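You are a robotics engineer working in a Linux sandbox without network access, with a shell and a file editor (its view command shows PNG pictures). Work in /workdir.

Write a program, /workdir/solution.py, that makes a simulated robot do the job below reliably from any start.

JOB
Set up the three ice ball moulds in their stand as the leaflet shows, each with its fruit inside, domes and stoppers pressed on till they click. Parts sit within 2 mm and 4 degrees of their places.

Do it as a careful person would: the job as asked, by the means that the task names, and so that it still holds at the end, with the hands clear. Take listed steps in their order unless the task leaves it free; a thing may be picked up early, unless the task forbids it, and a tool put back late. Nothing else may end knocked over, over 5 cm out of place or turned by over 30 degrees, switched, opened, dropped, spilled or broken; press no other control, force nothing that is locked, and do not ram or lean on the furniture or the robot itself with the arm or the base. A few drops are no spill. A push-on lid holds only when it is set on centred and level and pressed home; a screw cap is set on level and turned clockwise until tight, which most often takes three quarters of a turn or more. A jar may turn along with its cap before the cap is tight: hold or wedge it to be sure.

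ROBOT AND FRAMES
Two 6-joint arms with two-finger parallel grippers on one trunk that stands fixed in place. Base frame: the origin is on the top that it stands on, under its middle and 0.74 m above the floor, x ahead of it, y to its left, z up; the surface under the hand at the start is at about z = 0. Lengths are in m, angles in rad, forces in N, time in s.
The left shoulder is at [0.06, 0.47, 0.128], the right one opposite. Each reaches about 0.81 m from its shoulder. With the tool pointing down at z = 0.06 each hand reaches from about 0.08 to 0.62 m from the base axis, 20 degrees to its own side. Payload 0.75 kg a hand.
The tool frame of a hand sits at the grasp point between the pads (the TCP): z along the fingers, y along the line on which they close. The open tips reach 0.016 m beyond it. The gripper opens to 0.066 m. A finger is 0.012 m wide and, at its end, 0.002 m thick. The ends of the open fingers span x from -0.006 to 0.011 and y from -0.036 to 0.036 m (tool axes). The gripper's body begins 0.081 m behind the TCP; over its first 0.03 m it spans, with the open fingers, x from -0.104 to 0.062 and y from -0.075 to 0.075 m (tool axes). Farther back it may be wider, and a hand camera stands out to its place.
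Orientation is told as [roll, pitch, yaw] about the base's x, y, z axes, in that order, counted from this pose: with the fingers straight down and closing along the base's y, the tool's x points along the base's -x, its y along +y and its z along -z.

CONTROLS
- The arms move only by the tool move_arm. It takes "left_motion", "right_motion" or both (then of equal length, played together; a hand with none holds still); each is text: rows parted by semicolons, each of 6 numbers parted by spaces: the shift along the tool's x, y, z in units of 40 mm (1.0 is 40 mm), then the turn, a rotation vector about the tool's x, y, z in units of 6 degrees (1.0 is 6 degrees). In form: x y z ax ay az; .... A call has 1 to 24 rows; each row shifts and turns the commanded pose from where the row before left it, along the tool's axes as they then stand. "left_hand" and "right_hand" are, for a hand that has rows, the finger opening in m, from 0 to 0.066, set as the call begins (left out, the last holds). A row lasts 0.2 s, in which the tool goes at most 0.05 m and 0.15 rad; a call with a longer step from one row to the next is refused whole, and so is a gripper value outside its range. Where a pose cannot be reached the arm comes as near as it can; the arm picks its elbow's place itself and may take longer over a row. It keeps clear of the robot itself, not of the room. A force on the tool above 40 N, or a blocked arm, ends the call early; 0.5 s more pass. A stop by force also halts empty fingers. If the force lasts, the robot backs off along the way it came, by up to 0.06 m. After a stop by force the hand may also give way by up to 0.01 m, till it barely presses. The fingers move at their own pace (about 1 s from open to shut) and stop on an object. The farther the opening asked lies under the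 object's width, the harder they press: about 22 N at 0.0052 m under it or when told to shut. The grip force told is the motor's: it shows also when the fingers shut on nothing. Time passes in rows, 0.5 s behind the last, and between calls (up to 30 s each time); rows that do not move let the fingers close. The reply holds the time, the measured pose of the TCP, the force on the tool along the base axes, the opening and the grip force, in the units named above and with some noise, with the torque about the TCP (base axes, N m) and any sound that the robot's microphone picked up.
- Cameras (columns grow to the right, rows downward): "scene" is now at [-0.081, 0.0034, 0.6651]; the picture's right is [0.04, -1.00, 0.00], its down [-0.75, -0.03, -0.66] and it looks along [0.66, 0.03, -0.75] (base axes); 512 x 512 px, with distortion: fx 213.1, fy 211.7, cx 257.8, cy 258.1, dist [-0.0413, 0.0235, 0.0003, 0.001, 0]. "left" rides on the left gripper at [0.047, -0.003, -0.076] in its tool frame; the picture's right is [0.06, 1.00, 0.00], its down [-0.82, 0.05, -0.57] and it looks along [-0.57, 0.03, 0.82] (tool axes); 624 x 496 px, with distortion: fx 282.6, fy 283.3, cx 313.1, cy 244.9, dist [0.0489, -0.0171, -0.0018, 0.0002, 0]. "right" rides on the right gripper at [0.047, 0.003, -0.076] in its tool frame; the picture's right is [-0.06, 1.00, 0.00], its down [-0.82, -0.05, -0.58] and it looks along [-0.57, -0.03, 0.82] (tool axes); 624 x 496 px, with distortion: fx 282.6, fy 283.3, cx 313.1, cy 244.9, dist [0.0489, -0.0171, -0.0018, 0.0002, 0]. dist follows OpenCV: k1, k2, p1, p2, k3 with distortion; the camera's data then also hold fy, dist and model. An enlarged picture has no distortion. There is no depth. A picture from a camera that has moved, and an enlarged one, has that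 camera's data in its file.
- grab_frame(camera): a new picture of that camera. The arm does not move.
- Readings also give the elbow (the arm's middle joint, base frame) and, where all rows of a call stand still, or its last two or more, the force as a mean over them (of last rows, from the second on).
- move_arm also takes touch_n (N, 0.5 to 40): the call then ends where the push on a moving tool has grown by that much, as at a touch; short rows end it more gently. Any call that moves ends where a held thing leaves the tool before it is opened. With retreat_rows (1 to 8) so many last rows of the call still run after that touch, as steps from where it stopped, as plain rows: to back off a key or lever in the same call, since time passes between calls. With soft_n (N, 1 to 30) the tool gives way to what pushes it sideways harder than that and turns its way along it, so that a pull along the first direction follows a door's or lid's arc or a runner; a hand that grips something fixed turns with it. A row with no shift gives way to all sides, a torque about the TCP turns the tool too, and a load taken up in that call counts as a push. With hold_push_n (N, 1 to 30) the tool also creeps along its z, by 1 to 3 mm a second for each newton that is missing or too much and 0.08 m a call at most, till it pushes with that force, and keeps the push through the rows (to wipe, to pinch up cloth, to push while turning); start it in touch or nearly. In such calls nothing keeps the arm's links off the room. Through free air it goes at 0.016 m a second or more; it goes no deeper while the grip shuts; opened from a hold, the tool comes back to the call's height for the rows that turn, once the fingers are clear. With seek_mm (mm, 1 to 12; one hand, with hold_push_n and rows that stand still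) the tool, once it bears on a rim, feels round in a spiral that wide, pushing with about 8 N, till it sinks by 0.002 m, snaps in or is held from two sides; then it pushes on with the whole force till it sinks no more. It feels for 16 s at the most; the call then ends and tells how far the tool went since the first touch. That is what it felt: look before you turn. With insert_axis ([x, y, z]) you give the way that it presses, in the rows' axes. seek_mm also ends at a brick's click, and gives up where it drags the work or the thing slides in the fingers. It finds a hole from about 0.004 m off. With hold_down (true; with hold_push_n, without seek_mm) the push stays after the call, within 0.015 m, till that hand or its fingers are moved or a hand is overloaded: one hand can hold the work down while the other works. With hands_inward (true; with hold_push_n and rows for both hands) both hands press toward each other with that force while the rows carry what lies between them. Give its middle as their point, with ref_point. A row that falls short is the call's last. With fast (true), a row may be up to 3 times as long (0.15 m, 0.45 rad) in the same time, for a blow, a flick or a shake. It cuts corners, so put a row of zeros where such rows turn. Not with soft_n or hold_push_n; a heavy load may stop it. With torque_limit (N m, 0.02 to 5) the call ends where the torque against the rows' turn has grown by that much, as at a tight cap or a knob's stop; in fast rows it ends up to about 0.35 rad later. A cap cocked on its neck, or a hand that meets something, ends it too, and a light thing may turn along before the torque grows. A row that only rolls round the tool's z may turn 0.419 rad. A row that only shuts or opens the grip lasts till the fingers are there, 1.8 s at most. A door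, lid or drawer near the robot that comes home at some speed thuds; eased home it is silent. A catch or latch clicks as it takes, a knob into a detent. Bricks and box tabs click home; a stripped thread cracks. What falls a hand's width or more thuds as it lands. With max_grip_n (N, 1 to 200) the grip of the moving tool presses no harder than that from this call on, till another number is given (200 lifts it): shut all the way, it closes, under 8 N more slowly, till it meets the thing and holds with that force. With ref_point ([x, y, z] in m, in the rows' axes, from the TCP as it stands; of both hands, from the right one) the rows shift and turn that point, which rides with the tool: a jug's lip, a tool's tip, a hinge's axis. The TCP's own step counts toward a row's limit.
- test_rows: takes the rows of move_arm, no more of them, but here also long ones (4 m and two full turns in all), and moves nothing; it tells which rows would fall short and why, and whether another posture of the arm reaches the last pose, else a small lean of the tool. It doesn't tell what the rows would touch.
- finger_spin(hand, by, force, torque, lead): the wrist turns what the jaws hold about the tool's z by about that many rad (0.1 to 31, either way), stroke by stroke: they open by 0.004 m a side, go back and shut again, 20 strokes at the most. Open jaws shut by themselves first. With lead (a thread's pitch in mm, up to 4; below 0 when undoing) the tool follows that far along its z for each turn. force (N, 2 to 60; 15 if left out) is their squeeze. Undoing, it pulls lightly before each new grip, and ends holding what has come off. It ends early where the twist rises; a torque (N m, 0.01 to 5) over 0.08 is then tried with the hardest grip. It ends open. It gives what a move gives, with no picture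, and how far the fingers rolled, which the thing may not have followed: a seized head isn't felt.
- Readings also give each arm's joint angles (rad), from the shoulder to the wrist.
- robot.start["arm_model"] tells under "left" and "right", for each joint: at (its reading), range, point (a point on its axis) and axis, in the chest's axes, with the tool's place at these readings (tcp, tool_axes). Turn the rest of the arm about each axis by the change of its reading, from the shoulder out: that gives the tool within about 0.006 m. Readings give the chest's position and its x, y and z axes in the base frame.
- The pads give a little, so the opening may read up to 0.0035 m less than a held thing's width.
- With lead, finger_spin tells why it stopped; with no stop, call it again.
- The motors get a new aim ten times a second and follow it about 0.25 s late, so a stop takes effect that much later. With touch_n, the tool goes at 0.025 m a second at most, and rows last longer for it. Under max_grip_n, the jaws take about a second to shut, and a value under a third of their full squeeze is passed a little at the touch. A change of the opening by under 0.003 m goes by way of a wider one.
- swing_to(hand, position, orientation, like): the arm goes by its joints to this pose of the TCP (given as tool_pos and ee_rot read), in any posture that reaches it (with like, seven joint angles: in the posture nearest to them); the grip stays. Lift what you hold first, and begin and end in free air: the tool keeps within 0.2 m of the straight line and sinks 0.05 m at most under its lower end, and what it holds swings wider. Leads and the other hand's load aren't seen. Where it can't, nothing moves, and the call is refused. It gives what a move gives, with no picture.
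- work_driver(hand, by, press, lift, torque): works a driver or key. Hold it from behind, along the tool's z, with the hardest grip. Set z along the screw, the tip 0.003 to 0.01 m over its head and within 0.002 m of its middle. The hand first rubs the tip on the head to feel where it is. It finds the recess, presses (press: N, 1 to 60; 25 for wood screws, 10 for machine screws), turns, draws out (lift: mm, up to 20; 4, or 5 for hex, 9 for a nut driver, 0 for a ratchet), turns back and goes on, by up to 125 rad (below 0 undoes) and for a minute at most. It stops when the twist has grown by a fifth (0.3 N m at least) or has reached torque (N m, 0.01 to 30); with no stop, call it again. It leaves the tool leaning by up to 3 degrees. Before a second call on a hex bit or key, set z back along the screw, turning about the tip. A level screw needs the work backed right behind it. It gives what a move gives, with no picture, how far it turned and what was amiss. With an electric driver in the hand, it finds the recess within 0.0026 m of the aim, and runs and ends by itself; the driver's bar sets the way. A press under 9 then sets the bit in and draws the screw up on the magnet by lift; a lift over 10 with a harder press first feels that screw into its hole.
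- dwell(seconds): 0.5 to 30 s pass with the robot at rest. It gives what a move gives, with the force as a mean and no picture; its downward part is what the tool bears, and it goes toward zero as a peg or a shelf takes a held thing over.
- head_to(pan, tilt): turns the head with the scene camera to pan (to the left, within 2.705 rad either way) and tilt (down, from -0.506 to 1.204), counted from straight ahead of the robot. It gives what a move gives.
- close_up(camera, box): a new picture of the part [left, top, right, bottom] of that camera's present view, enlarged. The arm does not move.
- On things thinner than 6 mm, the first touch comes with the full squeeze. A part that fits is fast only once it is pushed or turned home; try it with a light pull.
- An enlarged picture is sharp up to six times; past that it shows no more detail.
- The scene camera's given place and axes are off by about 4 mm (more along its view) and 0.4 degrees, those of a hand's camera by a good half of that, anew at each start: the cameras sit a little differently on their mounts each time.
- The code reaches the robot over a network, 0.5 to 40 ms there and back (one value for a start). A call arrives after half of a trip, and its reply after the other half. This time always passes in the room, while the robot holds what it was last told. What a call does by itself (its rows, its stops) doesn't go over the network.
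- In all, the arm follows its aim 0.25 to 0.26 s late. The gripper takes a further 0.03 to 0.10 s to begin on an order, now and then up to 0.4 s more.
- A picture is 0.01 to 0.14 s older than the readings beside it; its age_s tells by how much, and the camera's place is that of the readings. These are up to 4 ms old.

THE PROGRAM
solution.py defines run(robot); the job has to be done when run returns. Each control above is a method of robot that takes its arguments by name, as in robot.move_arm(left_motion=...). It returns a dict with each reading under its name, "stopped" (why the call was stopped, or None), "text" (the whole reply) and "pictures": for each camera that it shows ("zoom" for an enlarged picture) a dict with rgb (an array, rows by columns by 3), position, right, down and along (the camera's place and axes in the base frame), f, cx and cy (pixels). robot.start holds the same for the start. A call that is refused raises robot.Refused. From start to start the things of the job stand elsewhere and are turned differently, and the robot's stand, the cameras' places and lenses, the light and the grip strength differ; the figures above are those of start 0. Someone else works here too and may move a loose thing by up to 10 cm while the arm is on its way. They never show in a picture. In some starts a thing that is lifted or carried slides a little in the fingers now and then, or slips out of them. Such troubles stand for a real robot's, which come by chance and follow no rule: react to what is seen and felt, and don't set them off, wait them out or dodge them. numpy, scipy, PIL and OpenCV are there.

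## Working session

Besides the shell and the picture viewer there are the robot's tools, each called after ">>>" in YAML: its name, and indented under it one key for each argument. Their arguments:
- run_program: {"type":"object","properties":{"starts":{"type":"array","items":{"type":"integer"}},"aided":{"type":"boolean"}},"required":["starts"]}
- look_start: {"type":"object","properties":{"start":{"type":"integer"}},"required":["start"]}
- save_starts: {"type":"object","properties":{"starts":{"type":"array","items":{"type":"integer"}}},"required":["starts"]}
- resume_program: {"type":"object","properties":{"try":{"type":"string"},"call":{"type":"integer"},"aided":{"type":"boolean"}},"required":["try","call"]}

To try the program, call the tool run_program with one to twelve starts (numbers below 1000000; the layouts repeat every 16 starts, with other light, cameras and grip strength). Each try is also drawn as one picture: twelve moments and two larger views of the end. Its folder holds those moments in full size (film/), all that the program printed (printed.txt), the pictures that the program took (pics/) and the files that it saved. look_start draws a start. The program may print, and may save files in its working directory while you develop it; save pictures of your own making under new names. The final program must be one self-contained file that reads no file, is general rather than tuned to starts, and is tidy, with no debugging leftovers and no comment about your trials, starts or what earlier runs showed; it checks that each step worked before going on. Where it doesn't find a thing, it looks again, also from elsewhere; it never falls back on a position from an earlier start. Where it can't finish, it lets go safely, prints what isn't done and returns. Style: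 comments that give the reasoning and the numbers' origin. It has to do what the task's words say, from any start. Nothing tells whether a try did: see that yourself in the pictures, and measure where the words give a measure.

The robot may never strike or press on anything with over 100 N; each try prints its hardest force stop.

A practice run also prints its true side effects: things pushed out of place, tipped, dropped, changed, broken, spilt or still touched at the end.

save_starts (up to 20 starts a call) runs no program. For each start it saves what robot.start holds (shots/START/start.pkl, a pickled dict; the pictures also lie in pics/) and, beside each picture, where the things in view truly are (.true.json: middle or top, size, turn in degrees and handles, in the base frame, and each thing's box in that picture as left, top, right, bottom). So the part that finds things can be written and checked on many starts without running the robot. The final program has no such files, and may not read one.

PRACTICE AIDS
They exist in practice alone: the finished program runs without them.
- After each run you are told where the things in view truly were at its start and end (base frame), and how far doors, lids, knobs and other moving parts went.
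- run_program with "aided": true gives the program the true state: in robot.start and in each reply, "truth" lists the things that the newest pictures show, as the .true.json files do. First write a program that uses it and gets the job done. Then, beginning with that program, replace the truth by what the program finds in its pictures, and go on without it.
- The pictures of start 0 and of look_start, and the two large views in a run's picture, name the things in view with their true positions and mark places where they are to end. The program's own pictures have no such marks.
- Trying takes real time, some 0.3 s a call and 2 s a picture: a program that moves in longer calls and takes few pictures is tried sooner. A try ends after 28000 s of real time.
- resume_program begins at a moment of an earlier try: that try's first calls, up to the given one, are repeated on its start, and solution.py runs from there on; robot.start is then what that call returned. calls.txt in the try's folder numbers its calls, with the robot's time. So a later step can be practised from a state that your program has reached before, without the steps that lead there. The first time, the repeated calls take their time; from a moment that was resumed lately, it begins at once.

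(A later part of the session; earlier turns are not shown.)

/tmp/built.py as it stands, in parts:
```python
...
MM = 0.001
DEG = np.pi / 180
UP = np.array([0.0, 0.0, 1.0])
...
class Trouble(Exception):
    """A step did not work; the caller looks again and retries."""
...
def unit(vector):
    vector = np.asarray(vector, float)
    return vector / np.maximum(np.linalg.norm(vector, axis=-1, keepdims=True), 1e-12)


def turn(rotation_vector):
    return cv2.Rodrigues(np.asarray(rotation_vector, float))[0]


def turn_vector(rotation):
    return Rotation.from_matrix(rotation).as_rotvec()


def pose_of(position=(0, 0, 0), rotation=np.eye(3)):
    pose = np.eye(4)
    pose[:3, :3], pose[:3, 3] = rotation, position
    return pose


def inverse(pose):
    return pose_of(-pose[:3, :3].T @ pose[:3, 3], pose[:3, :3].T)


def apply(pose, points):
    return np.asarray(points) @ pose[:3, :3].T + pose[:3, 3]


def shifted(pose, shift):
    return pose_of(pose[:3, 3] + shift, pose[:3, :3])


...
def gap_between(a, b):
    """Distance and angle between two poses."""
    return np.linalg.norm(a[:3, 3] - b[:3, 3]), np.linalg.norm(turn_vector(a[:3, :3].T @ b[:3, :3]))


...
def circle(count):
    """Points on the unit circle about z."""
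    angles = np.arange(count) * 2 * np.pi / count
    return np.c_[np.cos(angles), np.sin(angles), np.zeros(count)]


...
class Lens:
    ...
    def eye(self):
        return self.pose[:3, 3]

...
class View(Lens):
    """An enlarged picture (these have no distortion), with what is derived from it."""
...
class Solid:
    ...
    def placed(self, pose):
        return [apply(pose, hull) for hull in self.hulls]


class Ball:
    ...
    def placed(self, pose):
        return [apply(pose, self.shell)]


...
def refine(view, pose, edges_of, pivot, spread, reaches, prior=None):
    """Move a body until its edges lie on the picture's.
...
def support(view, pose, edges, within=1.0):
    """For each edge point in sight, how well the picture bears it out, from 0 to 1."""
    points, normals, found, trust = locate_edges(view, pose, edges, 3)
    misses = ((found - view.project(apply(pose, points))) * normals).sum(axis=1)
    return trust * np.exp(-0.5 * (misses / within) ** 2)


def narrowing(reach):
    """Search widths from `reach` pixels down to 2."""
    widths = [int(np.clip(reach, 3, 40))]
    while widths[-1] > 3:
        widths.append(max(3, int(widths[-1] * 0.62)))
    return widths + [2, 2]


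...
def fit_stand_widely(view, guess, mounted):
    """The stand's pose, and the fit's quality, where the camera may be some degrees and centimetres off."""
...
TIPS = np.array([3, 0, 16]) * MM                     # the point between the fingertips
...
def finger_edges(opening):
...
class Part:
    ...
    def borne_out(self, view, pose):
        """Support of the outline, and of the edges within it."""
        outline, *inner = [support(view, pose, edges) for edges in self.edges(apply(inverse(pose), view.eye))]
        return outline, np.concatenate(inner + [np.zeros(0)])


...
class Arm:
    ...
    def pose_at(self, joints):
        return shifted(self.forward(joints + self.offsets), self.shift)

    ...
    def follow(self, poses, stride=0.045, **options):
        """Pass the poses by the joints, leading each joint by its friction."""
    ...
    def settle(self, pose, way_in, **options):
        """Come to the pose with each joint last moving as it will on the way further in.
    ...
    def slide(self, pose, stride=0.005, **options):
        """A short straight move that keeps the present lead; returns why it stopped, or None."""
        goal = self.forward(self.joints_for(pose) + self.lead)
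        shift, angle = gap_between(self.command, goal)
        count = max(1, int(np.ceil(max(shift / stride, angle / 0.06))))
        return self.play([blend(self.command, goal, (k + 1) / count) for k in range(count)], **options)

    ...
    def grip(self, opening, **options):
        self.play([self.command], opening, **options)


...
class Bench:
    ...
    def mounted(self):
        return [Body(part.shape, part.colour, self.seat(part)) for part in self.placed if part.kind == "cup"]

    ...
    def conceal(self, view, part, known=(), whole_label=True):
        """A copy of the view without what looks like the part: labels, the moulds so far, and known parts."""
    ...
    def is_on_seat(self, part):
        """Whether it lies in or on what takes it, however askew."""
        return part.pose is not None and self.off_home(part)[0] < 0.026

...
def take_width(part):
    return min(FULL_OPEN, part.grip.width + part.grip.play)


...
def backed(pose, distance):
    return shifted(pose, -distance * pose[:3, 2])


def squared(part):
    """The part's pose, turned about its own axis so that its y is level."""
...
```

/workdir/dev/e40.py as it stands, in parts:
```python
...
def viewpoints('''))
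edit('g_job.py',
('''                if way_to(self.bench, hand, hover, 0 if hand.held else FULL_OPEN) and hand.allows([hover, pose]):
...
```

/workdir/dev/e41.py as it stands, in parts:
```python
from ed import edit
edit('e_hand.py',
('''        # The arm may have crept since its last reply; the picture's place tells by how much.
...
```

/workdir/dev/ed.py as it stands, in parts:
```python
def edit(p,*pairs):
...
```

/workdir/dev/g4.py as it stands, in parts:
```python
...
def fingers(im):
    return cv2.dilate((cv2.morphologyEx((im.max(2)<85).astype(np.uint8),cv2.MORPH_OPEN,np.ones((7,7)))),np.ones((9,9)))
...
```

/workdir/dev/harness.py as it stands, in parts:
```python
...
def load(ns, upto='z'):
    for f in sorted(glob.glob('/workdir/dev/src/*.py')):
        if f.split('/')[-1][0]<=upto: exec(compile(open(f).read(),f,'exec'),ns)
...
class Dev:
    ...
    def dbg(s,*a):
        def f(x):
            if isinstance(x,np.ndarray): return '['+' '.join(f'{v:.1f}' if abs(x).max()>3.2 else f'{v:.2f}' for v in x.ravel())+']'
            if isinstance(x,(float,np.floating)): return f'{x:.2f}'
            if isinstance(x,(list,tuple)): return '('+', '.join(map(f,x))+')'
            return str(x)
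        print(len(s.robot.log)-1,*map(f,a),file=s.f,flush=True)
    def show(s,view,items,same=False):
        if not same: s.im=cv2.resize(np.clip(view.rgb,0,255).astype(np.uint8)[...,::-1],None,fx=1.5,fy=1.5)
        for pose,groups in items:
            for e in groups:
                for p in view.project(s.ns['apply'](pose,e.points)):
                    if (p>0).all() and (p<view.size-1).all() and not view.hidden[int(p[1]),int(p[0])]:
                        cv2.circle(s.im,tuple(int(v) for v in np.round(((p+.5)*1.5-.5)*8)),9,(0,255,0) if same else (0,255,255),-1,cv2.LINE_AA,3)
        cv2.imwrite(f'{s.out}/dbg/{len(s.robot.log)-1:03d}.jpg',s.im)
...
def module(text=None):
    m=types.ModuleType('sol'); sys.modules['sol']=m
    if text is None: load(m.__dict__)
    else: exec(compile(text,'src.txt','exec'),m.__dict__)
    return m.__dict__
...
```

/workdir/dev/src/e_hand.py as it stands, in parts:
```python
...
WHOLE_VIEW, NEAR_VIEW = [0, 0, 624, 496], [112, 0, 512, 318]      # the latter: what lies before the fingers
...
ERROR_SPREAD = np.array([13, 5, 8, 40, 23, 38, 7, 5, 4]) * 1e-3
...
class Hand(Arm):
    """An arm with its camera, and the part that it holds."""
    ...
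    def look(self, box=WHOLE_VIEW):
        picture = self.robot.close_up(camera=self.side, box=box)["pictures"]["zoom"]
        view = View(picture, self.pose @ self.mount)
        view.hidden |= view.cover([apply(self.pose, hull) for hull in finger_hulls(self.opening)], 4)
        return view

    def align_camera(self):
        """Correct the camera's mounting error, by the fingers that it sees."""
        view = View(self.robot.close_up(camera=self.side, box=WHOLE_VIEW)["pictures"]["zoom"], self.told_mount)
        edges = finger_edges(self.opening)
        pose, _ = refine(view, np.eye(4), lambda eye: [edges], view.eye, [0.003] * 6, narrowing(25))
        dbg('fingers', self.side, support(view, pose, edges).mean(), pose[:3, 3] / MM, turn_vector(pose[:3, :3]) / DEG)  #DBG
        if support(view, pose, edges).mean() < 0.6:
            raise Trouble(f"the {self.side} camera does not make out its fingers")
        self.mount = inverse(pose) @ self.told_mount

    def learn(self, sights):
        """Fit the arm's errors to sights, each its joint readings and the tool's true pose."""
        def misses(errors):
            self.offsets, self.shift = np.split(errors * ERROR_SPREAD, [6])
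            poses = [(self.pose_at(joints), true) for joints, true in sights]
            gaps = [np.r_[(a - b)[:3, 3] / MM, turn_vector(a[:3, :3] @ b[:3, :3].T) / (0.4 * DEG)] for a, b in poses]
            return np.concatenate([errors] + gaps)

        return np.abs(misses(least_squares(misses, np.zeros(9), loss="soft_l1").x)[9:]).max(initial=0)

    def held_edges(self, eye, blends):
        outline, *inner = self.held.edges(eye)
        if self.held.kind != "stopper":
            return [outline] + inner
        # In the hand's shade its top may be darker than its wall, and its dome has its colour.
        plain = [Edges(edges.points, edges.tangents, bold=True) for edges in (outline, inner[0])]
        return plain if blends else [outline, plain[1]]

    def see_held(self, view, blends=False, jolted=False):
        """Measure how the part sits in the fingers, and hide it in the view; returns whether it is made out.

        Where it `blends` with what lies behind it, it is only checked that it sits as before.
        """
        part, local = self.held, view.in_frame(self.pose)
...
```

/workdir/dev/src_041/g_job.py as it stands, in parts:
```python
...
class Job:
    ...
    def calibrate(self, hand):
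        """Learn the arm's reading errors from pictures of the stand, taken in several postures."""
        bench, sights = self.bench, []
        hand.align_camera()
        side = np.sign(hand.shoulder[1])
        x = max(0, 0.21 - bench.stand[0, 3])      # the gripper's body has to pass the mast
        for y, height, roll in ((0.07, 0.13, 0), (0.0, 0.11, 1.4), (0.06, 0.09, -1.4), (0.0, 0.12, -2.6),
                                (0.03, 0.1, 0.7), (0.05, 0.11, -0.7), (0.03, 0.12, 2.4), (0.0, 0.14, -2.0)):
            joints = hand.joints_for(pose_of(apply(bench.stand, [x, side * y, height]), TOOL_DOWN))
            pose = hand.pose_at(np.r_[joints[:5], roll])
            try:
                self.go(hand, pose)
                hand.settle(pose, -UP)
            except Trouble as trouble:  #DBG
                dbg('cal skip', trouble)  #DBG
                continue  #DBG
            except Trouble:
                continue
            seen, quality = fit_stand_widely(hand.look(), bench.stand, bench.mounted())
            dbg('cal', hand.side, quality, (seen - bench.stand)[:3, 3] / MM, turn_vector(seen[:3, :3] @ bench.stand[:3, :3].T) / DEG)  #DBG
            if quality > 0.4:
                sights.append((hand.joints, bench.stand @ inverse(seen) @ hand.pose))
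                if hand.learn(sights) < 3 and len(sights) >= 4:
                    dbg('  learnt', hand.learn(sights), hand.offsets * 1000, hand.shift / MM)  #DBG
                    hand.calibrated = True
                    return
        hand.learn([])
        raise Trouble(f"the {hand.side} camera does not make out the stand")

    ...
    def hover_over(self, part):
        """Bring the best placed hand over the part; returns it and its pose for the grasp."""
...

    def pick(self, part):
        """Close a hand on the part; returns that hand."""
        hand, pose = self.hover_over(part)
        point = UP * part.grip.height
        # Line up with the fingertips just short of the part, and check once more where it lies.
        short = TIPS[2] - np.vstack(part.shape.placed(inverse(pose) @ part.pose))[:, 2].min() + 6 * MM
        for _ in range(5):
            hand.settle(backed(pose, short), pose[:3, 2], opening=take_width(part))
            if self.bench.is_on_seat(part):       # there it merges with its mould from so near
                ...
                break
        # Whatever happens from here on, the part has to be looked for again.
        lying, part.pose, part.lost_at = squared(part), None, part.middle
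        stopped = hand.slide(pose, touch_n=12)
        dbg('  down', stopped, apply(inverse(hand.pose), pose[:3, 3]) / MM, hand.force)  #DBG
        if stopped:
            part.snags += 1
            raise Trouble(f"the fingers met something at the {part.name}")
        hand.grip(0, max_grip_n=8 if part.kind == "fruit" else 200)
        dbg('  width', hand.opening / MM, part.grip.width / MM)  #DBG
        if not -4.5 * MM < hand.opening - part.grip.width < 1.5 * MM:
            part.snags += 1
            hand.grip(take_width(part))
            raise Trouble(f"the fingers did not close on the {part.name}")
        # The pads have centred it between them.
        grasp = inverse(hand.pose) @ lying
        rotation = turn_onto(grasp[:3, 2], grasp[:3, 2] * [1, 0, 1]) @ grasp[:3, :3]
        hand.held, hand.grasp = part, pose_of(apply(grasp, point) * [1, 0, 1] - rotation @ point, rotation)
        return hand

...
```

View /workdir/view/p.png

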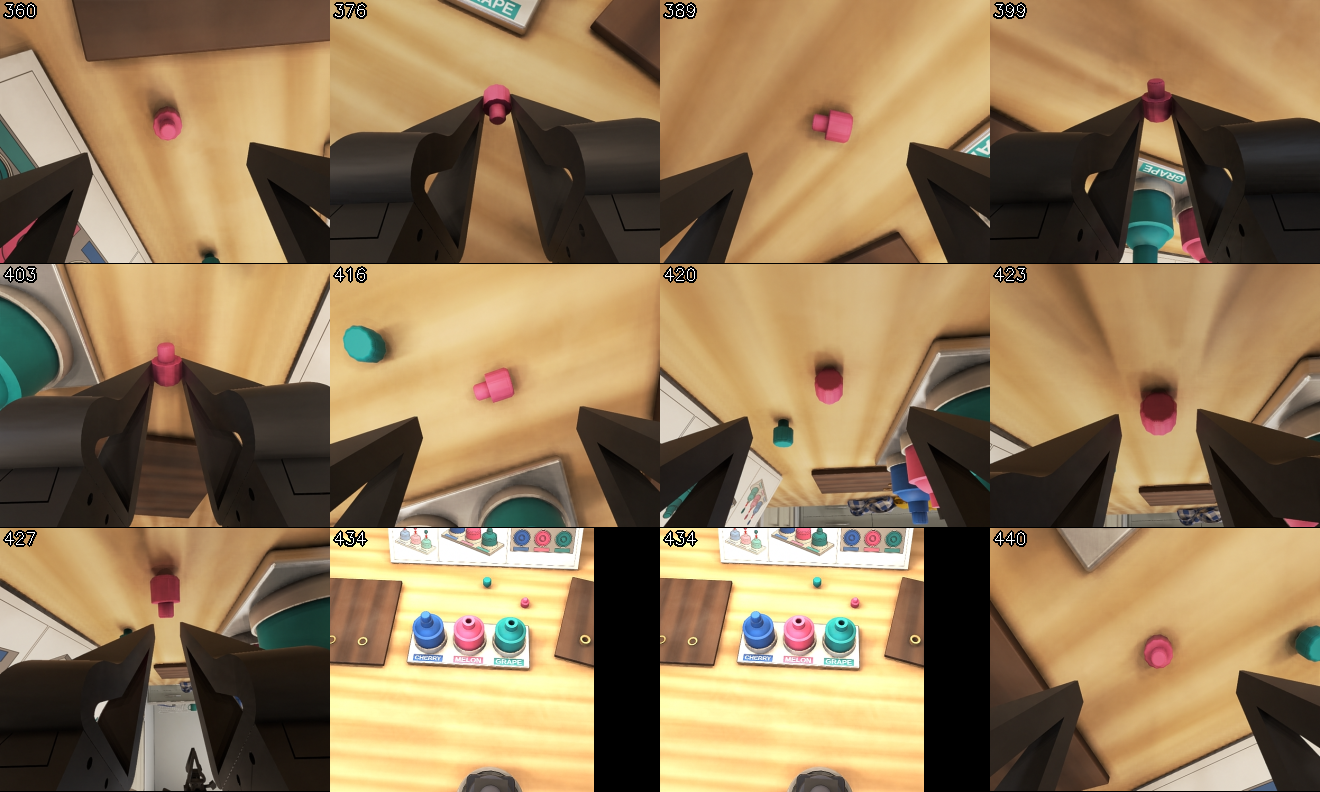

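```bash
cd /workdir/dev; cat > e42.py <<'E'
from ed import edit
edit('e_hand.py',
(('    def align_camera(self):','    def held_edges('),'''    def align_camera(self):
        """Correct the camera's mounting error by the fingers that it sees; returns whether it makes them out."""
        view = View(self.robot.close_up(camera=self.side, box=WHOLE_VIEW)["pictures"]["zoom"], self.told_mount)
        edges = finger_edges(self.opening)
        # The error is about 2 mm along each axis; one fit finds the fingers from some 4 mm off.
        shifts = [out + rise * UP for rise in (0, 5, -5) for out in np.vstack([np.zeros(3), 4.5 * circle(6)])]
        fits = []
        for shift in shifts:
            pose, _ = refine(view, pose_of(shift * MM), lambda eye: [edges], view.eye, [0.003] * 6,
                             narrowing(25), np.eye(4))
            fits.append((support(view, pose, edges).mean(), pose))
            if fits[-1][0] > 0.9:
                break
        quality, pose = max(fits, key=lambda fit: fit[0])
        dbg('fingers', self.side, quality, len(fits), pose[:3, 3] / MM, turn_vector(pose[:3, :3]) / DEG)  #DBG
        self.mount = inverse(pose) @ self.told_mount
        return quality > 0.7

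    def learn(self, sights):
        """Fit the arm's errors to sights, each its joint readings and the tool's true pose.

        Returns the sights that then agree with it, to 3 mm and 1.2 degrees.
        """
        def misses(errors):
            self.offsets, self.shift = np.split(errors * ERROR_SPREAD, [6])
            poses = [(self.pose_at(joints), true) for joints, true in sights]
            gaps = [np.r_[(a - b)[:3, 3] / MM, turn_vector(a[:3, :3] @ b[:3, :3].T) / (0.4 * DEG)] for a, b in poses]
            return np.concatenate([errors] + gaps)

        left = misses(least_squares(misses, np.zeros(9), loss="soft_l1").x)[9:].reshape(-1, 6)
        return [sight for sight, gaps in zip(sights, left) if np.abs(gaps).max() < 3]

'''))
edit('g_job.py',
('''        bench, sights = self.bench, []
        hand.align_camera()
''','''        bench, sights, aligned = self.bench, [], hand.align_camera()
'''),
('''            seen, quality = fit_stand_widely(hand.look(), bench.stand, bench.mounted())
''','''            aligned = aligned or hand.align_camera()
            seen, quality = fit_stand_widely(hand.look(), bench.stand, bench.mounted())
'''),
('''            if quality > 0.4:
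                sights.append((hand.joints, bench.stand @ inverse(seen) @ hand.pose))
                if hand.learn(sights) < 3 and len(sights) >= 4:
                    dbg('  learnt', hand.learn(sights), hand.offsets * 1000, hand.shift / MM)  #DBG
                    hand.calibrated = True
''','''            if aligned and quality > 0.4:
                sights.append((hand.joints, bench.stand @ inverse(seen) @ hand.pose))
                agreeing = hand.learn(sights)
                if len(agreeing) >= 4:
                    hand.learn(agreeing)
                    dbg('  learnt', len(sights), hand.offsets * 1000, hand.shift / MM)  #DBG
                    hand.calibrated = True
'''),
('''camera does not make out the stand")''','''camera does not make out its fingers and the stand")'''),
(('    def pick(self, part):','        hand.grip(0, max_grip_n'),'''    def line_up_on(self, hand, part, pose):
        """Hold the fingertips just short of the part, checking where it lies; returns the pose for the grasp."""
        point = UP * part.grip.height
        short = TIPS[2] - np.vstack(part.shape.placed(inverse(pose) @ part.pose))[:, 2].min() + 6 * MM
        for _ in range(5):
            hand.settle(backed(pose, short), pose[:3, 2], opening=take_width(part))
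            if self.bench.is_on_seat(part):       # there it merges with its mould from so near
                break
            view, before = hand.look(NEAR_VIEW), squared(part)
            part.pose, _ = refine(view, before, part.edges, point, [0.003, 0.003, 0.001] + [3 * DEG] * 3, narrowing(12))
            show(view, [(part.pose, part.edges(apply(inverse(part.pose), view.eye)))])  #DBG
            outline = part.borne_out(self.bench.conceal(view, part), part.pose)[0]
            if outline.sum() < 0.4 * len(outline) + 3:
                part.pose, part.lost_at = None, part.middle
                raise Trouble(f"the {part.name} has moved")
            pose = shifted(pose, apply(part.pose, point) - apply(before, point))
            miss = apply(inverse(hand.pose), backed(pose, short)[:3, 3])
            dbg('  near', outline.mean(), (apply(part.pose, point) - apply(before, point)) / MM, 'miss', miss / MM)  #DBG
            # Along the line on which they close, the pads will centre it. A miss in depth means
            # that a joint has stuck, and will jump on the way down.
            if (np.abs(miss) < [1.7 * MM, min(2.6 * MM, part.grip.play / 3), 3.5 * MM]).all():
                break
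        return pose

    def pick(self, part):
        """Close a hand on the part; returns that hand."""
        hand, pose = self.hover_over(part)
        for attempt in range(3):
            if attempt:
                hand.follow([backed(pose, 0.02)], stride=0.01)
            pose = self.line_up_on(hand, part, pose)
            stopped = hand.slide(pose, touch_n=12)
            dbg('  down', stopped, apply(inverse(hand.pose), pose[:3, 3]) / MM, hand.force)  #DBG
            # Too deep, the fingertips would meet the seat; too shallow, they would hardly hold.
            if stopped or np.linalg.norm(apply(inverse(hand.pose), pose[:3, 3])[::2]) < 2.8 * MM:
                break
        # Whatever happens from here on, the part has to be looked for again.
        lying, part.pose, part.lost_at = squared(part), None, part.middle
        if stopped:
            part.snags += 1
            raise Trouble(f"the fingers met something at the {part.name}")
'''),
('''        grasp = inverse(hand.pose) @ lying
''','''        grasp, point = inverse(hand.pose) @ lying, UP * part.grip.height
'''))
E
python3 e42.py && python3 build.py /tmp/built.py && python3 lint.py; grep -n "def pick" -A36 src/g_job.py | tail -22 | cut -c1-140
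cat > y9.py <<'E'
import harness,sys,numpy as np,glob,pickle,os,cv2,time
ns=harness.module(); n=[0]; ns['dbg']=lambda *a:n.__setitem__(0,a[3]); globals().update({k:v for k,v in ns.items() if not k.startswith('__')})
D=pickle.load(open('/tmp/fingers.pkl','rb')); rng=np.random.default_rng(0); bad=0; N=[]; t=time.time()
for run,side,p,mount,w in D:
    class R:
        def close_up(**k): return {'pictures':{'zoom':{**p,'rgb':cv2.imdecode(p['rgb'],1)}}}
    h=Hand.__new__(Hand); h.robot=R; h.side=side; h.opening=w; h.told_mount=mount; assert h.align_camera(); true=h.mount
    for k in range(4):
        e=unit(rng.normal(size=3))*rng.uniform(5,11)*MM; h.told_mount=pose_of(true[:3,3]+e,turn(rng.normal(0,0.3*DEG,3))@true[:3,:3]); ok=h.align_camera(); N.append(n[0])
        d=gap_between(h.mount,true)
        if not ok or d[0]>1.5*MM: bad+=1; print(run,side,ok,(e/MM).round(1),d[0]/MM,d[1]/DEG)
print(bad,len(N),np.bincount(N),time.time()-t)
E
python3 y9.py
```

```text
2288 lines; over 120: 0
undefined set()
223-            part.snags += 1
224-            raise Trouble(f"the fingers met something at the {part.name}")
225-        hand.grip(0, max_grip_n=8 if part.kind == "fruit" else 200)
226-        dbg('  width', hand.opening / MM, part.grip.width / MM)  #DBG
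227-        if not -4.5 * MM < hand.opening - part.grip.width < 1.5 * MM:
228-            part.snags += 1
229-            hand.grip(take_width(part))
230-            raise Trouble(f"the fingers did not close on the {part.name}")
231-        # The pads have centred it between them.
232-        grasp, point = inverse(hand.pose) @ lying, UP * part.grip.height
233-        rotation = turn_onto(grasp[:3, 2], grasp[:3, 2] * [1, 0, 1]) @ grasp[:3, :3]
234-        hand.held, hand.grasp = part, pose_of(apply(grasp, point) * [1, 0, 1] - rotation @ point, rotation)
235-        return hand
236-
237-    # -- setting it in
238-
239-    def let_go(self, hand, opening, way_out):
240-        hand.held.lost_at, hand.held = hand.pose[:3, 3], None
241-        hand.grip(opening)
242-        hand.follow([shifted(hand.pose, distance * way_out) for distance in (0.025, HOVER)], stride=0.02)
243-
244-    def line_up(self, hand, pose, wary):
030_start15 right False [-7.7 -5.6 -0.1] 9.27855868484825 0.4367050916301197
036_start312 left False [-5.8  8.9 -1.5] 8.939645192866404 0.6720679962816942
043_start431 right False [-4.7 -8.   3.5] 9.725642061133088 0.41241682897882465
043_start438 right True [ 1.   4.4 -8.4] 1.701106872780527 0.9391853410741731
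4 444 [  0 337  41  16   3  22   8   2   0   5   0   0   0   0   0   0   0   0
   0   0   0  10] 24.494503498077393
```

```bash
cd /workdir/dev; python3 - <<'E'
from ed import edit
edit('e_hand.py',('''        shifts = [out + rise * UP for rise in (0, 5, -5) for out in np.vstack([np.zeros(3), 4.5 * circle(6)])]
        fits = []
        for shift in shifts:
''','''        fits = []
        for shift in np.vstack([np.zeros(3), 4.5 * circle(6), 5 * UP, -5 * UP, 9 * circle(12)]):
'''))
E
python3 y9.py | tail -8; cat src/d_bench.py
```

```text
043_start438 right True [ 1.   4.4 -8.4] 1.7017727709915704 0.939398559380158
1 444 [  0 337  41  16   3  22   8   2   0   0   4   0   0   1   0   0   0   2
   0   0   1   7] 24.328362226486206


# ---------------------------------------------------------------- what lies on the bench

# A part's place when it is home, above its socket's floor: the bowl's bottom is 4 mm thick, the
# dome's 7 mm skirt enters the 36 mm cup, and the stopper's 8.8 mm plug enters the 41 mm dome.
SEAT_HEIGHTS = {"cup": 0, "fruit": 4 * MM, "dome": 29 * MM, "stopper": 61.2 * MM}
TABLE_X, TABLE_Y = (0.0, 0.66), (-0.57, 0.60)        # the part of the table where things are looked for


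def off_mast(points):
    """How far each point is from the scene camera's mast, which stands at the origin."""
    return np.hypot(points[..., 0], points[..., 1]) - 0.045


class Relief:
    """A height map of the things on the table, for keeping the hands off them."""

    CELL = 2.5 * MM
    CORNER, SHAPE = np.array([-0.15, -0.7]), (360, 560)
    LEVELS = np.array([11.5, 21, 25, 30, 36, 42, 48, 56, 68, 82, 96, 130, 180, 230, 290]) * MM

    def __init__(self, heights=None):
        self.heights = np.zeros(self.SHAPE, np.float32) if heights is None else heights.copy()
        self.layers = None

    @classmethod
    def cells(cls, points):
        """Column and row in the map."""
        return ((np.asarray(points)[..., :2] - cls.CORNER) / cls.CELL)[..., ::-1]

    @classmethod
    def grid(cls, height):
        rows, columns = np.indices(cls.SHAPE)
        return np.dstack([cls.CORNER[0] + rows * cls.CELL, cls.CORNER[1] + columns * cls.CELL,
                          np.full(cls.SHAPE, height)])

    def add(self, hulls):
        for points in hulls:
            body = np.zeros_like(self.heights)
            cv2.fillConvexPoly(body, cv2.convexHull(np.round(self.cells(points)).astype(np.int32)), points[:, 2].max())
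            np.maximum(self.heights, body, out=self.heights)
        self.layers = None

    def height_at(self, point):
        column, row = np.clip(np.round(self.cells(point)).astype(int), 0, np.array(self.SHAPE[::-1]) - 1)
        return self.heights[row, column]

    def gaps(self, points):
        """For each level that things reach, how far the points are from such things, seen from above."""
        if self.layers is None:
            self.layers = []
            for below, level in zip(np.r_[1 * MM, self.LEVELS], self.LEVELS):
                mask = (self.heights > below).astype(np.uint8)
                if (self.heights[mask > 0] <= level).any():
                    gap = cv2.distanceTransform(1 - mask, cv2.DIST_L2, 5) - cv2.distanceTransform(mask, cv2.DIST_L2, 5)
                    self.layers.append((level, gap * self.CELL))
        cells = self.cells(points)
        return [(level, sample(gap, cells)) for level, gap in self.layers]

    def clearance(self, points):
        """How far each point is from the nearest thing, the table apart; negative inside one."""
        return np.min([np.maximum(gap, points[..., 2] - level) for level, gap in self.gaps(points)], axis=0)

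    def highest_near(self, points, reach):
        return np.max([level * (gap < reach) for level, gap in self.gaps(points)], axis=0)


def from_above(view, image, height):
    """An image of the view, laid out like the relief's map as if all were at that height."""
    pixels = view.project(Relief.grid(height)).astype(np.float32)
    return cv2.remap(image, pixels[..., 0], pixels[..., 1], cv2.INTER_NEAREST)


def on_table(places):
    x, y = places[..., 0], places[..., 1]
    return (x > TABLE_X[0]) & (x < TABLE_X[1]) & (y > TABLE_Y[0]) & (y < TABLE_Y[1])


def outlines(mask, least_area):
    contours = cv2.findContours(mask.astype(np.uint8), cv2.RETR_EXTERNAL, cv2.CHAIN_APPROX_SIMPLE)[0]
    return [contour for contour in contours if cv2.contourArea(contour) > least_area]


def leaflet_mask(view, stand_middle):
    """The leaflet is the white thing behind the stand; its drawings would pass for parts."""
    darkest, brightest = view.rgb.min(axis=2), view.rgb.max(axis=2)
    rows, columns = np.indices(darkest.shape)
    places = view.on_level(np.dstack([columns, rows]), 0) - stand_middle
    # Glare pales the wood, so white is judged against the table's own tint.
    tint = 1 - darkest / (brightest + 1)
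    white = (tint < 0.25 * np.median(tint)) & (darkest > 0.7 * np.median(brightest))
    white &= (np.abs(places[..., 1]) < 0.45) & (places[..., 0] > 0.09)
    white = cv2.morphologyEx(white.astype(np.uint8), cv2.MORPH_CLOSE, np.ones((5, 5)))
    mask = view.blank()
    for contour in outlines(cv2.morphologyEx(white, cv2.MORPH_OPEN, np.ones((7, 7))), 500):
        if contour[..., 1].min() < 10:    # it is tall, and runs out of the picture
            cv2.fillConvexPoly(mask, cv2.convexHull(contour), 1)
    return mask


def board_heights(views):
    """The boards are dark brown rectangles; the tan rings on them stand up to 21 mm high."""
    dark, tan = np.zeros(Relief.SHAPE, np.uint8), np.zeros(Relief.SHAPE, np.uint8)
    within = on_table(Relief.grid(0))
    for view in views:
        red, green, blue = np.moveaxis(from_above(view, view.rgb, BOARD_TOP), 2, 0)
        wooden = within & (red > 1.15 * green) & (green > 1.05 * blue) | within & (green > 1.25 * blue)
        wooden &= from_above(view, 1 - view.hidden, BOARD_TOP) > 0
        table = np.percentile(green[wooden], 60)
        dark |= wooden & (green < 0.64 * table)
        tan |= wooden & (green > 0.72 * table)
    heights = np.zeros(Relief.SHAPE, np.float32)
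    solid = cv2.morphologyEx(cv2.morphologyEx(dark, cv2.MORPH_CLOSE, np.ones((3, 3))), cv2.MORPH_OPEN, np.ones((9, 9)))
    for contour in outlines(solid, 0.012 / Relief.CELL ** 2):
        cv2.fillConvexPoly(heights, np.round(cv2.boxPoints(cv2.minAreaRect(contour))).astype(np.int32), BOARD_TOP)
    inner = cv2.erode(heights, np.ones((11, 11))) > 0
    heights[cv2.morphologyEx(tan & inner, cv2.MORPH_CLOSE, np.ones((5, 5))) > 0] = 0.0205
    return heights


class Bench:
    """What is known of the stand, the parts and the rest of the table."""

    def __init__(self, robot):
        self.robot = robot
        picture = robot.start["pictures"]["scene"]
        self.lens = Lens(picture, camera_pose(picture))
        self.parts = [Part(kind, colour) for kind in SEAT_HEIGHTS for colour in COLOURS]
        self.placed = []                  # the parts that are in the stand
        self.stand = None
        self.leaflet, self.boards = Relief(), Relief()
        # The controller keeps the hands out of about such a cylinder round each arm's base.
        chest = robot.start["chest position"]
        self.bases = [0.1 * circle(24) + np.add(model["point"][0], chest) * [1, 1, 0] + 0.08 * UP
                      for model in map(robot.start["arm_model"].get, ("left", "right"))]

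    @property
    def loose(self):
        return [part for part in self.parts if part not in self.placed]

    def is_due(self, part):
        """Whether all that goes under the part is in place."""
        return part is next((other for other in self.loose if other.colour == part.colour), None)

    def seat(self, part):
        """The part's home, in the stand's frame."""
        return pose_of(SOCKETS[part.colour] + UP * SEAT_HEIGHTS[part.kind])

    def mounted(self):
        return [Body(part.shape, part.colour, self.seat(part)) for part in self.placed if part.kind == "cup"]

    def cup_of(self, part):
        return next(other for other in self.parts if (other.kind, other.colour) == ("cup", part.colour))

    def count_in(self, part):
        """Note that the part is in place. What clicks on is one body with its cup from then on."""
        self.placed.append(part)
        if part.kind in JOINED:
            cup = self.cup_of(part)
            cup.shape, cup.doubted = JOINED[part.kind], False

    def stand_hulls(self):
        plate = np.vstack([rectangle(UP * height, PLATE_HALF) for height in (0, PLATE_TOP)])
        return [apply(self.stand, plate)] + [hull for body in RINGS + self.mounted()
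                                             for hull in body.solid.placed(self.stand @ body.pose)]

    def relief(self, without=None):
        relief = Relief(np.maximum(self.leaflet.heights, self.boards.heights))
        relief.add(self.stand_hulls() + self.bases)
        for part in self.loose:
            if part.pose is not None and part is not without:
                relief.add(part.shape.placed(part.pose))
        return relief

    def conceal(self, view, part, known=(), whole_label=True):
        """A copy of the view without what looks like the part: labels, the moulds so far, and known parts."""
        view, scale = copy.copy(view), view.scale(self.stand[:3, 3])
        colour, grow = "pink" if part.name == "cherry" else part.colour, int(2.5 * MM * scale) + 1
        label = view.cover([apply(self.stand, rectangle(label_middle(colour), LABEL_HALF))], grow)
        if not whole_label:               # a patch too wide to fit between the letters is something on the label
            disc = cv2.getStructuringElement(cv2.MORPH_ELLIPSE, (int(13 * MM * scale) | 1,) * 2)
            label &= ~cv2.dilate(cv2.morphologyEx(view.patches(colour, 0), cv2.MORPH_OPEN, disc), np.ones((grow, grow)))
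        hulls = [hull for other in known for hull in other.shape.placed(other.pose)]
        for other in self.placed:
            if other.kind not in JOINED and other.cue in (colour, part.cue):
                hulls += other.shape.placed(self.stand @ self.seat(other))
        view.hidden = view.hidden | label | view.cover(hulls, grow)
        return view

    def floors_at(self, place):
        """The heights at which a part seen there may rest: table or board, and on the stand more."""
        if not on_table(place) or self.leaflet.height_at(place) > 0:
            return []
        by_stand = (np.abs(apply(inverse(self.stand), place)[:2]) < PLATE_HALF + 0.015).all()
        return [BOARD_TOP / 2] + ([20 * MM, 40 * MM] if by_stand else [])

    def sight(self, view, parts, wanted, depth_spread, focus, known=()):
        """Convincing fits of the parts, at places for which wanted(place) holds."""
        found = [sighting for part in parts for sighting in sightings(
            self.conceal(view, part, known, whole_label=part.kind != "stopper" or part.lost_at is None), part,
            lambda place: self.floors_at(place) if wanted(place) else [], depth_spread, focus)]
        # The scene camera is not believed where a closer look has failed twice.
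        return [(score - self.doubt_of_height(part, pose), part, pose) for score, part, pose in found
                if view.pose is not self.lens.pose
                or sum(np.linalg.norm(apply(pose, part.shape.middle) - place) < 0.02 for place in part.missed_at) < 2]

    def doubt_of_height(self, part, pose):
        """What comes off the score of a fit that lies high: a little over a socket, more over nothing."""
        middle = apply(inverse(self.stand) @ pose, part.shape.middle)
        over_socket = min(np.linalg.norm((middle - socket)[:2]) for socket in SOCKETS.values()) < RING.radius + 5 * MM
        return (0.04 if over_socket else 0.12) * ramp(lowest(part.shape, pose), 16 * MM, 26 * MM)

    def pick_out(self, view, part, depth_spread, focus, within=1.0):
        """Whether the view shows the part that near the focus; notes its pose."""
        rivals = [other for other in self.loose if other.cue == part.cue]
        known = [other for other in rivals if other is not part and other.pose is not None and within < 1]
        found = self.sight(view, rivals, lambda place: np.linalg.norm((place - focus)[:2]) < within,
                           depth_spread, focus, known)
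        dbg('  sight', [(round(s, 2), p.name, round(lowest(p.shape, q) / MM), round(angle_between(q[:3, 2], UP) / DEG)) for s, p, q in found])  #DBG
        if part not in self.adopt(found):
            return False
        if part.kind in ("fruit", "stopper") or view.pose is self.lens.pose:
            self.lay_down(part, view.eye, 0.014 if view.pose is self.lens.pose else 0.008)
        return True

    def inspect(self, view, part):
        """Whether the view shows the part in its seat, or askew on it; notes its pose."""
        # The stand is placed by all but this mould, whose state is in question.
        around = copy.copy(view)
        others = [body for body in self.mounted() if body.colour != part.colour]
        if part.kind != "fruit" and part.shape is not CUP:
            around.hidden = view.hidden | view.cover(DOME.placed(self.stand @ self.seat(Part("dome", part.colour))), 6)
        stand, _, quality = fit_stand(around, self.stand, others, [0.002] * 3 + [0.01] * 3, 0.005)
        view = view.in_frame(stand if quality > 0.3 else self.stand)
        pose = fit_on_seat(view, part, self.seat(part), self.mounted())
        show(view, [] if pose is None else [(pose, part.edges(apply(inverse(pose), view.eye)))])  #DBG
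        part.pose = None if pose is None else self.stand @ pose
        dbg('  seat?', quality, (stand - self.stand)[:3, 3] / MM, pose is not None and np.array(self.off_home(part)) / [MM, MM, DEG])  #DBG
        return pose is not None

    def off_home(self, part):
        """How far the part's middle is from its home, sideways and in height, and its tilt."""
        miss = apply(inverse(self.stand @ self.seat(part)), part.middle) - part.shape.middle
        tilt = 0 if part.kind == "fruit" else angle_between(part.pose[:3, 2], UP)
        return np.linalg.norm(miss[:2]), abs(miss[2]), tilt

    def is_on_seat(self, part):
        """Whether it lies in or on what takes it, however askew."""
        return part.pose is not None and self.off_home(part)[0] < 0.026

    def may_be_on_seat(self, part):
        """Whether the part was seen on its seat, or left the hand near it."""
        seat = apply(self.stand, SOCKETS[part.colour])
        return self.is_on_seat(part) or part.lost_at is not None and np.linalg.norm((part.lost_at - seat)[:2]) < 0.06

    def is_home(self, part):
        # A seated part is centred by its seat; one that has missed it stands on a rim, high or tilted.
        limits = (12 * MM, 9 * MM, 1) if part.kind == "fruit" else (3.5 * MM, 4 * MM, 6 * DEG)
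        return part.pose is not None and np.less(self.off_home(part), limits).all()

    # -- the scene camera

    def scene_view(self, points):
        picture = self.robot.close_up(camera="scene", box=self.lens.box_around(points))["pictures"]["zoom"]
        return View(picture, self.lens.pose)

    def stand_guesses(self, view):
        """Where the stand was, then wherever two label-sized patches lie as two of its labels do."""
        if self.stand is not None:
            yield self.stand
        coloured = np.max([view.cue(colour) for colour in COLOURS], axis=0)
        unlettered = cv2.morphologyEx(coloured, cv2.MORPH_CLOSE, np.ones((9, 9)))
        masks = {colour: view.patches(colour, 0) for colour in COLOURS}
        spots = [(max(COLOURS, key=lambda colour: np.count_nonzero(masks[colour] & blob)),
                  view.on_level(centroid(blob), PLATE_TOP))
                 for blob in blobs(view, (unlettered > 0.42).astype(np.uint8))
                 if 350e-6 < true_area(view, blob, PLATE_TOP) < 1300e-6]
        for (first, here), (second, there) in itertools.combinations(spots, 2):
            apart = label_middle(first) - label_middle(second)
            if first != second and abs(np.linalg.norm(here - there) - np.linalg.norm(apart)) < 0.01:
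                rotation = turn_onto(apart, here - there)
                yield pose_of((here - rotation @ label_middle(first)) * [1, 1, 0], rotation)

    def find_stand(self, views):
        for view in views:
            for guess in self.stand_guesses(view):
                pose, _, quality = fit_stand(view, guess, self.mounted(), [0.01, 0.01, 0.006, 0.01, 0.01, 0.1], 0.008)
                if quality > 0.45:
                    if self.stand is None:
                        # The stand is on the table, which corrects the camera's height.
                        self.lens.pose[2, 3] -= pose[2, 3]
                    self.stand = levelled(pose)
                    return
        raise Trouble("the stand is not to be seen")

    def survey(self):
        """Look over the table in three strips; both hands have to be out of the way."""
        views = [self.scene_view(rectangle(np.array([0.3, y, 0]), (0.26, 0.21))) for y in (0.04, 0.33, -0.27)]
        self.find_stand(views)
        self.check_mounted()
        shadow = np.zeros(Relief.SHAPE, np.uint8)
        for view in views:
            leaflet = leaflet_mask(view, self.stand[:3, 3])
            shadow |= from_above(view, leaflet, 0)
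            view.hidden |= leaflet
        # The leaflet leans back from its foot at 56 degrees; take it for 65, and as 0.28 m high.
        behind = np.cumsum(np.maximum.accumulate(shadow, axis=0), axis=0) * Relief.CELL
        self.leaflet = Relief(np.minimum(behind * np.tan(65 * DEG), 0.28).astype(np.float32))
        missing = [part for part in self.loose if not self.still_there(views, part)]
        for part in missing:
            part.pose = None
        found = []
        for view in views:
            margin = 0.035 * view.scale(self.stand[:3, 3])

            def wanted(place):
                pixel = view.project(place)
                return (pixel > margin).all() and (pixel < view.size - margin).all()

            found += self.sight(view, missing, wanted, 0.004, self.stand[:3, 3])
        found = self.adopt(found)
        for part in found:
            self.hide(views, part)
        self.boards = Relief(board_heights(views))
        for part in found:
            self.lay_down(part, self.lens.eye, 0.014)

    def check_mounted(self):
        """Count as loose again any cup, with what it carries, that does not show straight in its socket."""
        covered = [part.colour for part in self.loose if self.may_be_on_seat(part)]
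        cups = [part for part in self.placed if part.kind == "cup" and not part.doubted and part.colour not in covered]
        if cups:
            view = self.scene_view(np.vstack(self.stand_hulls())).in_frame(self.stand)
            for cup in cups:
                pose = fit_on_seat(view, cup, self.seat(cup), [])
                dbg('   mounted', cup.colour, pose is not None and np.array(gap_between(pose, self.seat(cup))) / [MM, DEG])  #DBG
                if pose is None or np.greater(gap_between(pose, self.seat(cup)), (6 * MM, 7 * DEG)).any():
                    self.doubt(cup)

    def doubt(self, cup):
        """Have a cup that counts as in place checked again from close by, and its fruit too while it is open."""
        dbg(' doubt', cup.name)  #DBG
        for part in list(self.placed):
            if part is cup or part.colour == cup.colour and cup.shape is CUP:
                self.placed.remove(part)
                part.pose, part.doubted = None, True

    def lay_down(self, part, eye, most):
        """Size tells a part's distance poorly: move it along the line of sight until it rests."""
        points, sight = np.vstack(part.shape.placed(part.pose)), unit(part.middle - eye)
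        foot = points[points[:, 2] < points[:, 2].min() + 0.5 * MM].mean(axis=0)
        for floor in (BOARD_TOP, 0):
            shift = sight * (floor - foot[2]) / sight[2]
            on_plate = (np.abs(apply(inverse(self.stand), foot + shift)[:2]) < PLATE_HALF).all()
            if abs(shift[2]) < most and (on_plate or self.boards.height_at(foot + shift) > 0) == (floor > 0):
                part.pose = shifted(part.pose, shift)
                return

    def hide(self, views, part, pose=None):
        for view in views:
            view.hidden |= view.cover(part.shape.placed(part.pose if pose is None else pose), 3)

    def still_there(self, views, part):
        if part.pose is None:
            return False
        view = min(views, key=lambda view: np.abs(view.project(part.middle) - view.size / 2).max())
        spread = [0.004, 0.004, 0.002] + [DEG] * 3
        pose, _ = refine(view, part.pose, part.edges, part.shape.middle, spread, (6, 4, 3, 2))
        outline = part.borne_out(view, pose)[0]
        if len(outline) < 12 or outline.mean() < 0.7 or (part.kind == "fruit" and judge_fruit(view, pose, part) < 0.3):
            return False
        self.hide(views, part, pose)
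        return True

    def adopt(self, found):
        """Take the best sighting of each part, and each spot for one part only."""
        taken = []
        for _, part, pose in sorted(found, key=lambda sighting: -sighting[0]):
            middle = apply(pose, part.shape.middle)
            if part not in taken and all(np.linalg.norm((other.middle - middle)[:2]) > 0.016 for other in taken):
                part.pose = pose
                taken.append(part)
        return taken


def levelled(pose):
    """The same place and heading, flat on the table."""
    return pose_of(pose[:3, 3] * [1, 1, 0], turn_onto(pose[:3, 2], UP) @ pose[:3, :3])
```

```bash
cd /workdir; ls dev dev/src; wc -l dev/src/*.py solution.py; cmp solution.py dev/built_041.py && echo same
```

```text
dev:
__pycache__
build.py
built_034.py
built_038.py
built_041.py
c1.py
cal1.pkl
cal2.pkl
cat.py
collect.py
data.py
e40.py
e41.py
e42.py
ed.py
f1.py
f2.py
f3.py
f4.py
fit
fit_ds.py
fit_lib.py
fit_t0.py
fit_t1.py
fit_t2.py
fit_v.py
fuzz.py
g1.py
g2.py
g3.py
g4.py
geo.py
h1.py
h2.py
h3.py
h4.py
h5.py
h6.py
h7.py
h8.py
h9.py
harness.py
held
held_ds.py
held_t.py
held_v.py
k1.py
kin.py
l.py
lib.py
lint.py
live.py
looks_017_start0.pkl
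mont.py
p1.py
p2.py
p3.py
p4.py
pp.py
probe.pkl
pv.py
r1.py
s1.py
s2.py
seat
seat_ds.py
seat_lib.py
sm.py
snap
src
src_017
src_028
src_032
src_034
src_038
src_041
st.py
st2.py
surv.py
t.py
t2.py
x1.json
x1.py
x2.py
x20.py
x3.py
x4.py
x5.py
x6.py
x7.py
x8.py
x9.py
y1.py
y2.py
y3.py
y4.py
y5.py
y6.py
y7.py
y8.py
y9.py

dev/src:
a_base.py
b_vision.py
b_vision2.py
c_arm.py
d_bench.py
e_hand.py
f_plan.py
g_job.py
    87 dev/src/a_base.py
   334 dev/src/b_vision.py
   421 dev/src/b_vision2.py
   217 dev/src/c_arm.py
   389 dev/src/d_bench.py
   143 dev/src/e_hand.py
   284 dev/src/f_plan.py
   437 dev/src/g_job.py
  2262 solution.py
  4574 total
same
```

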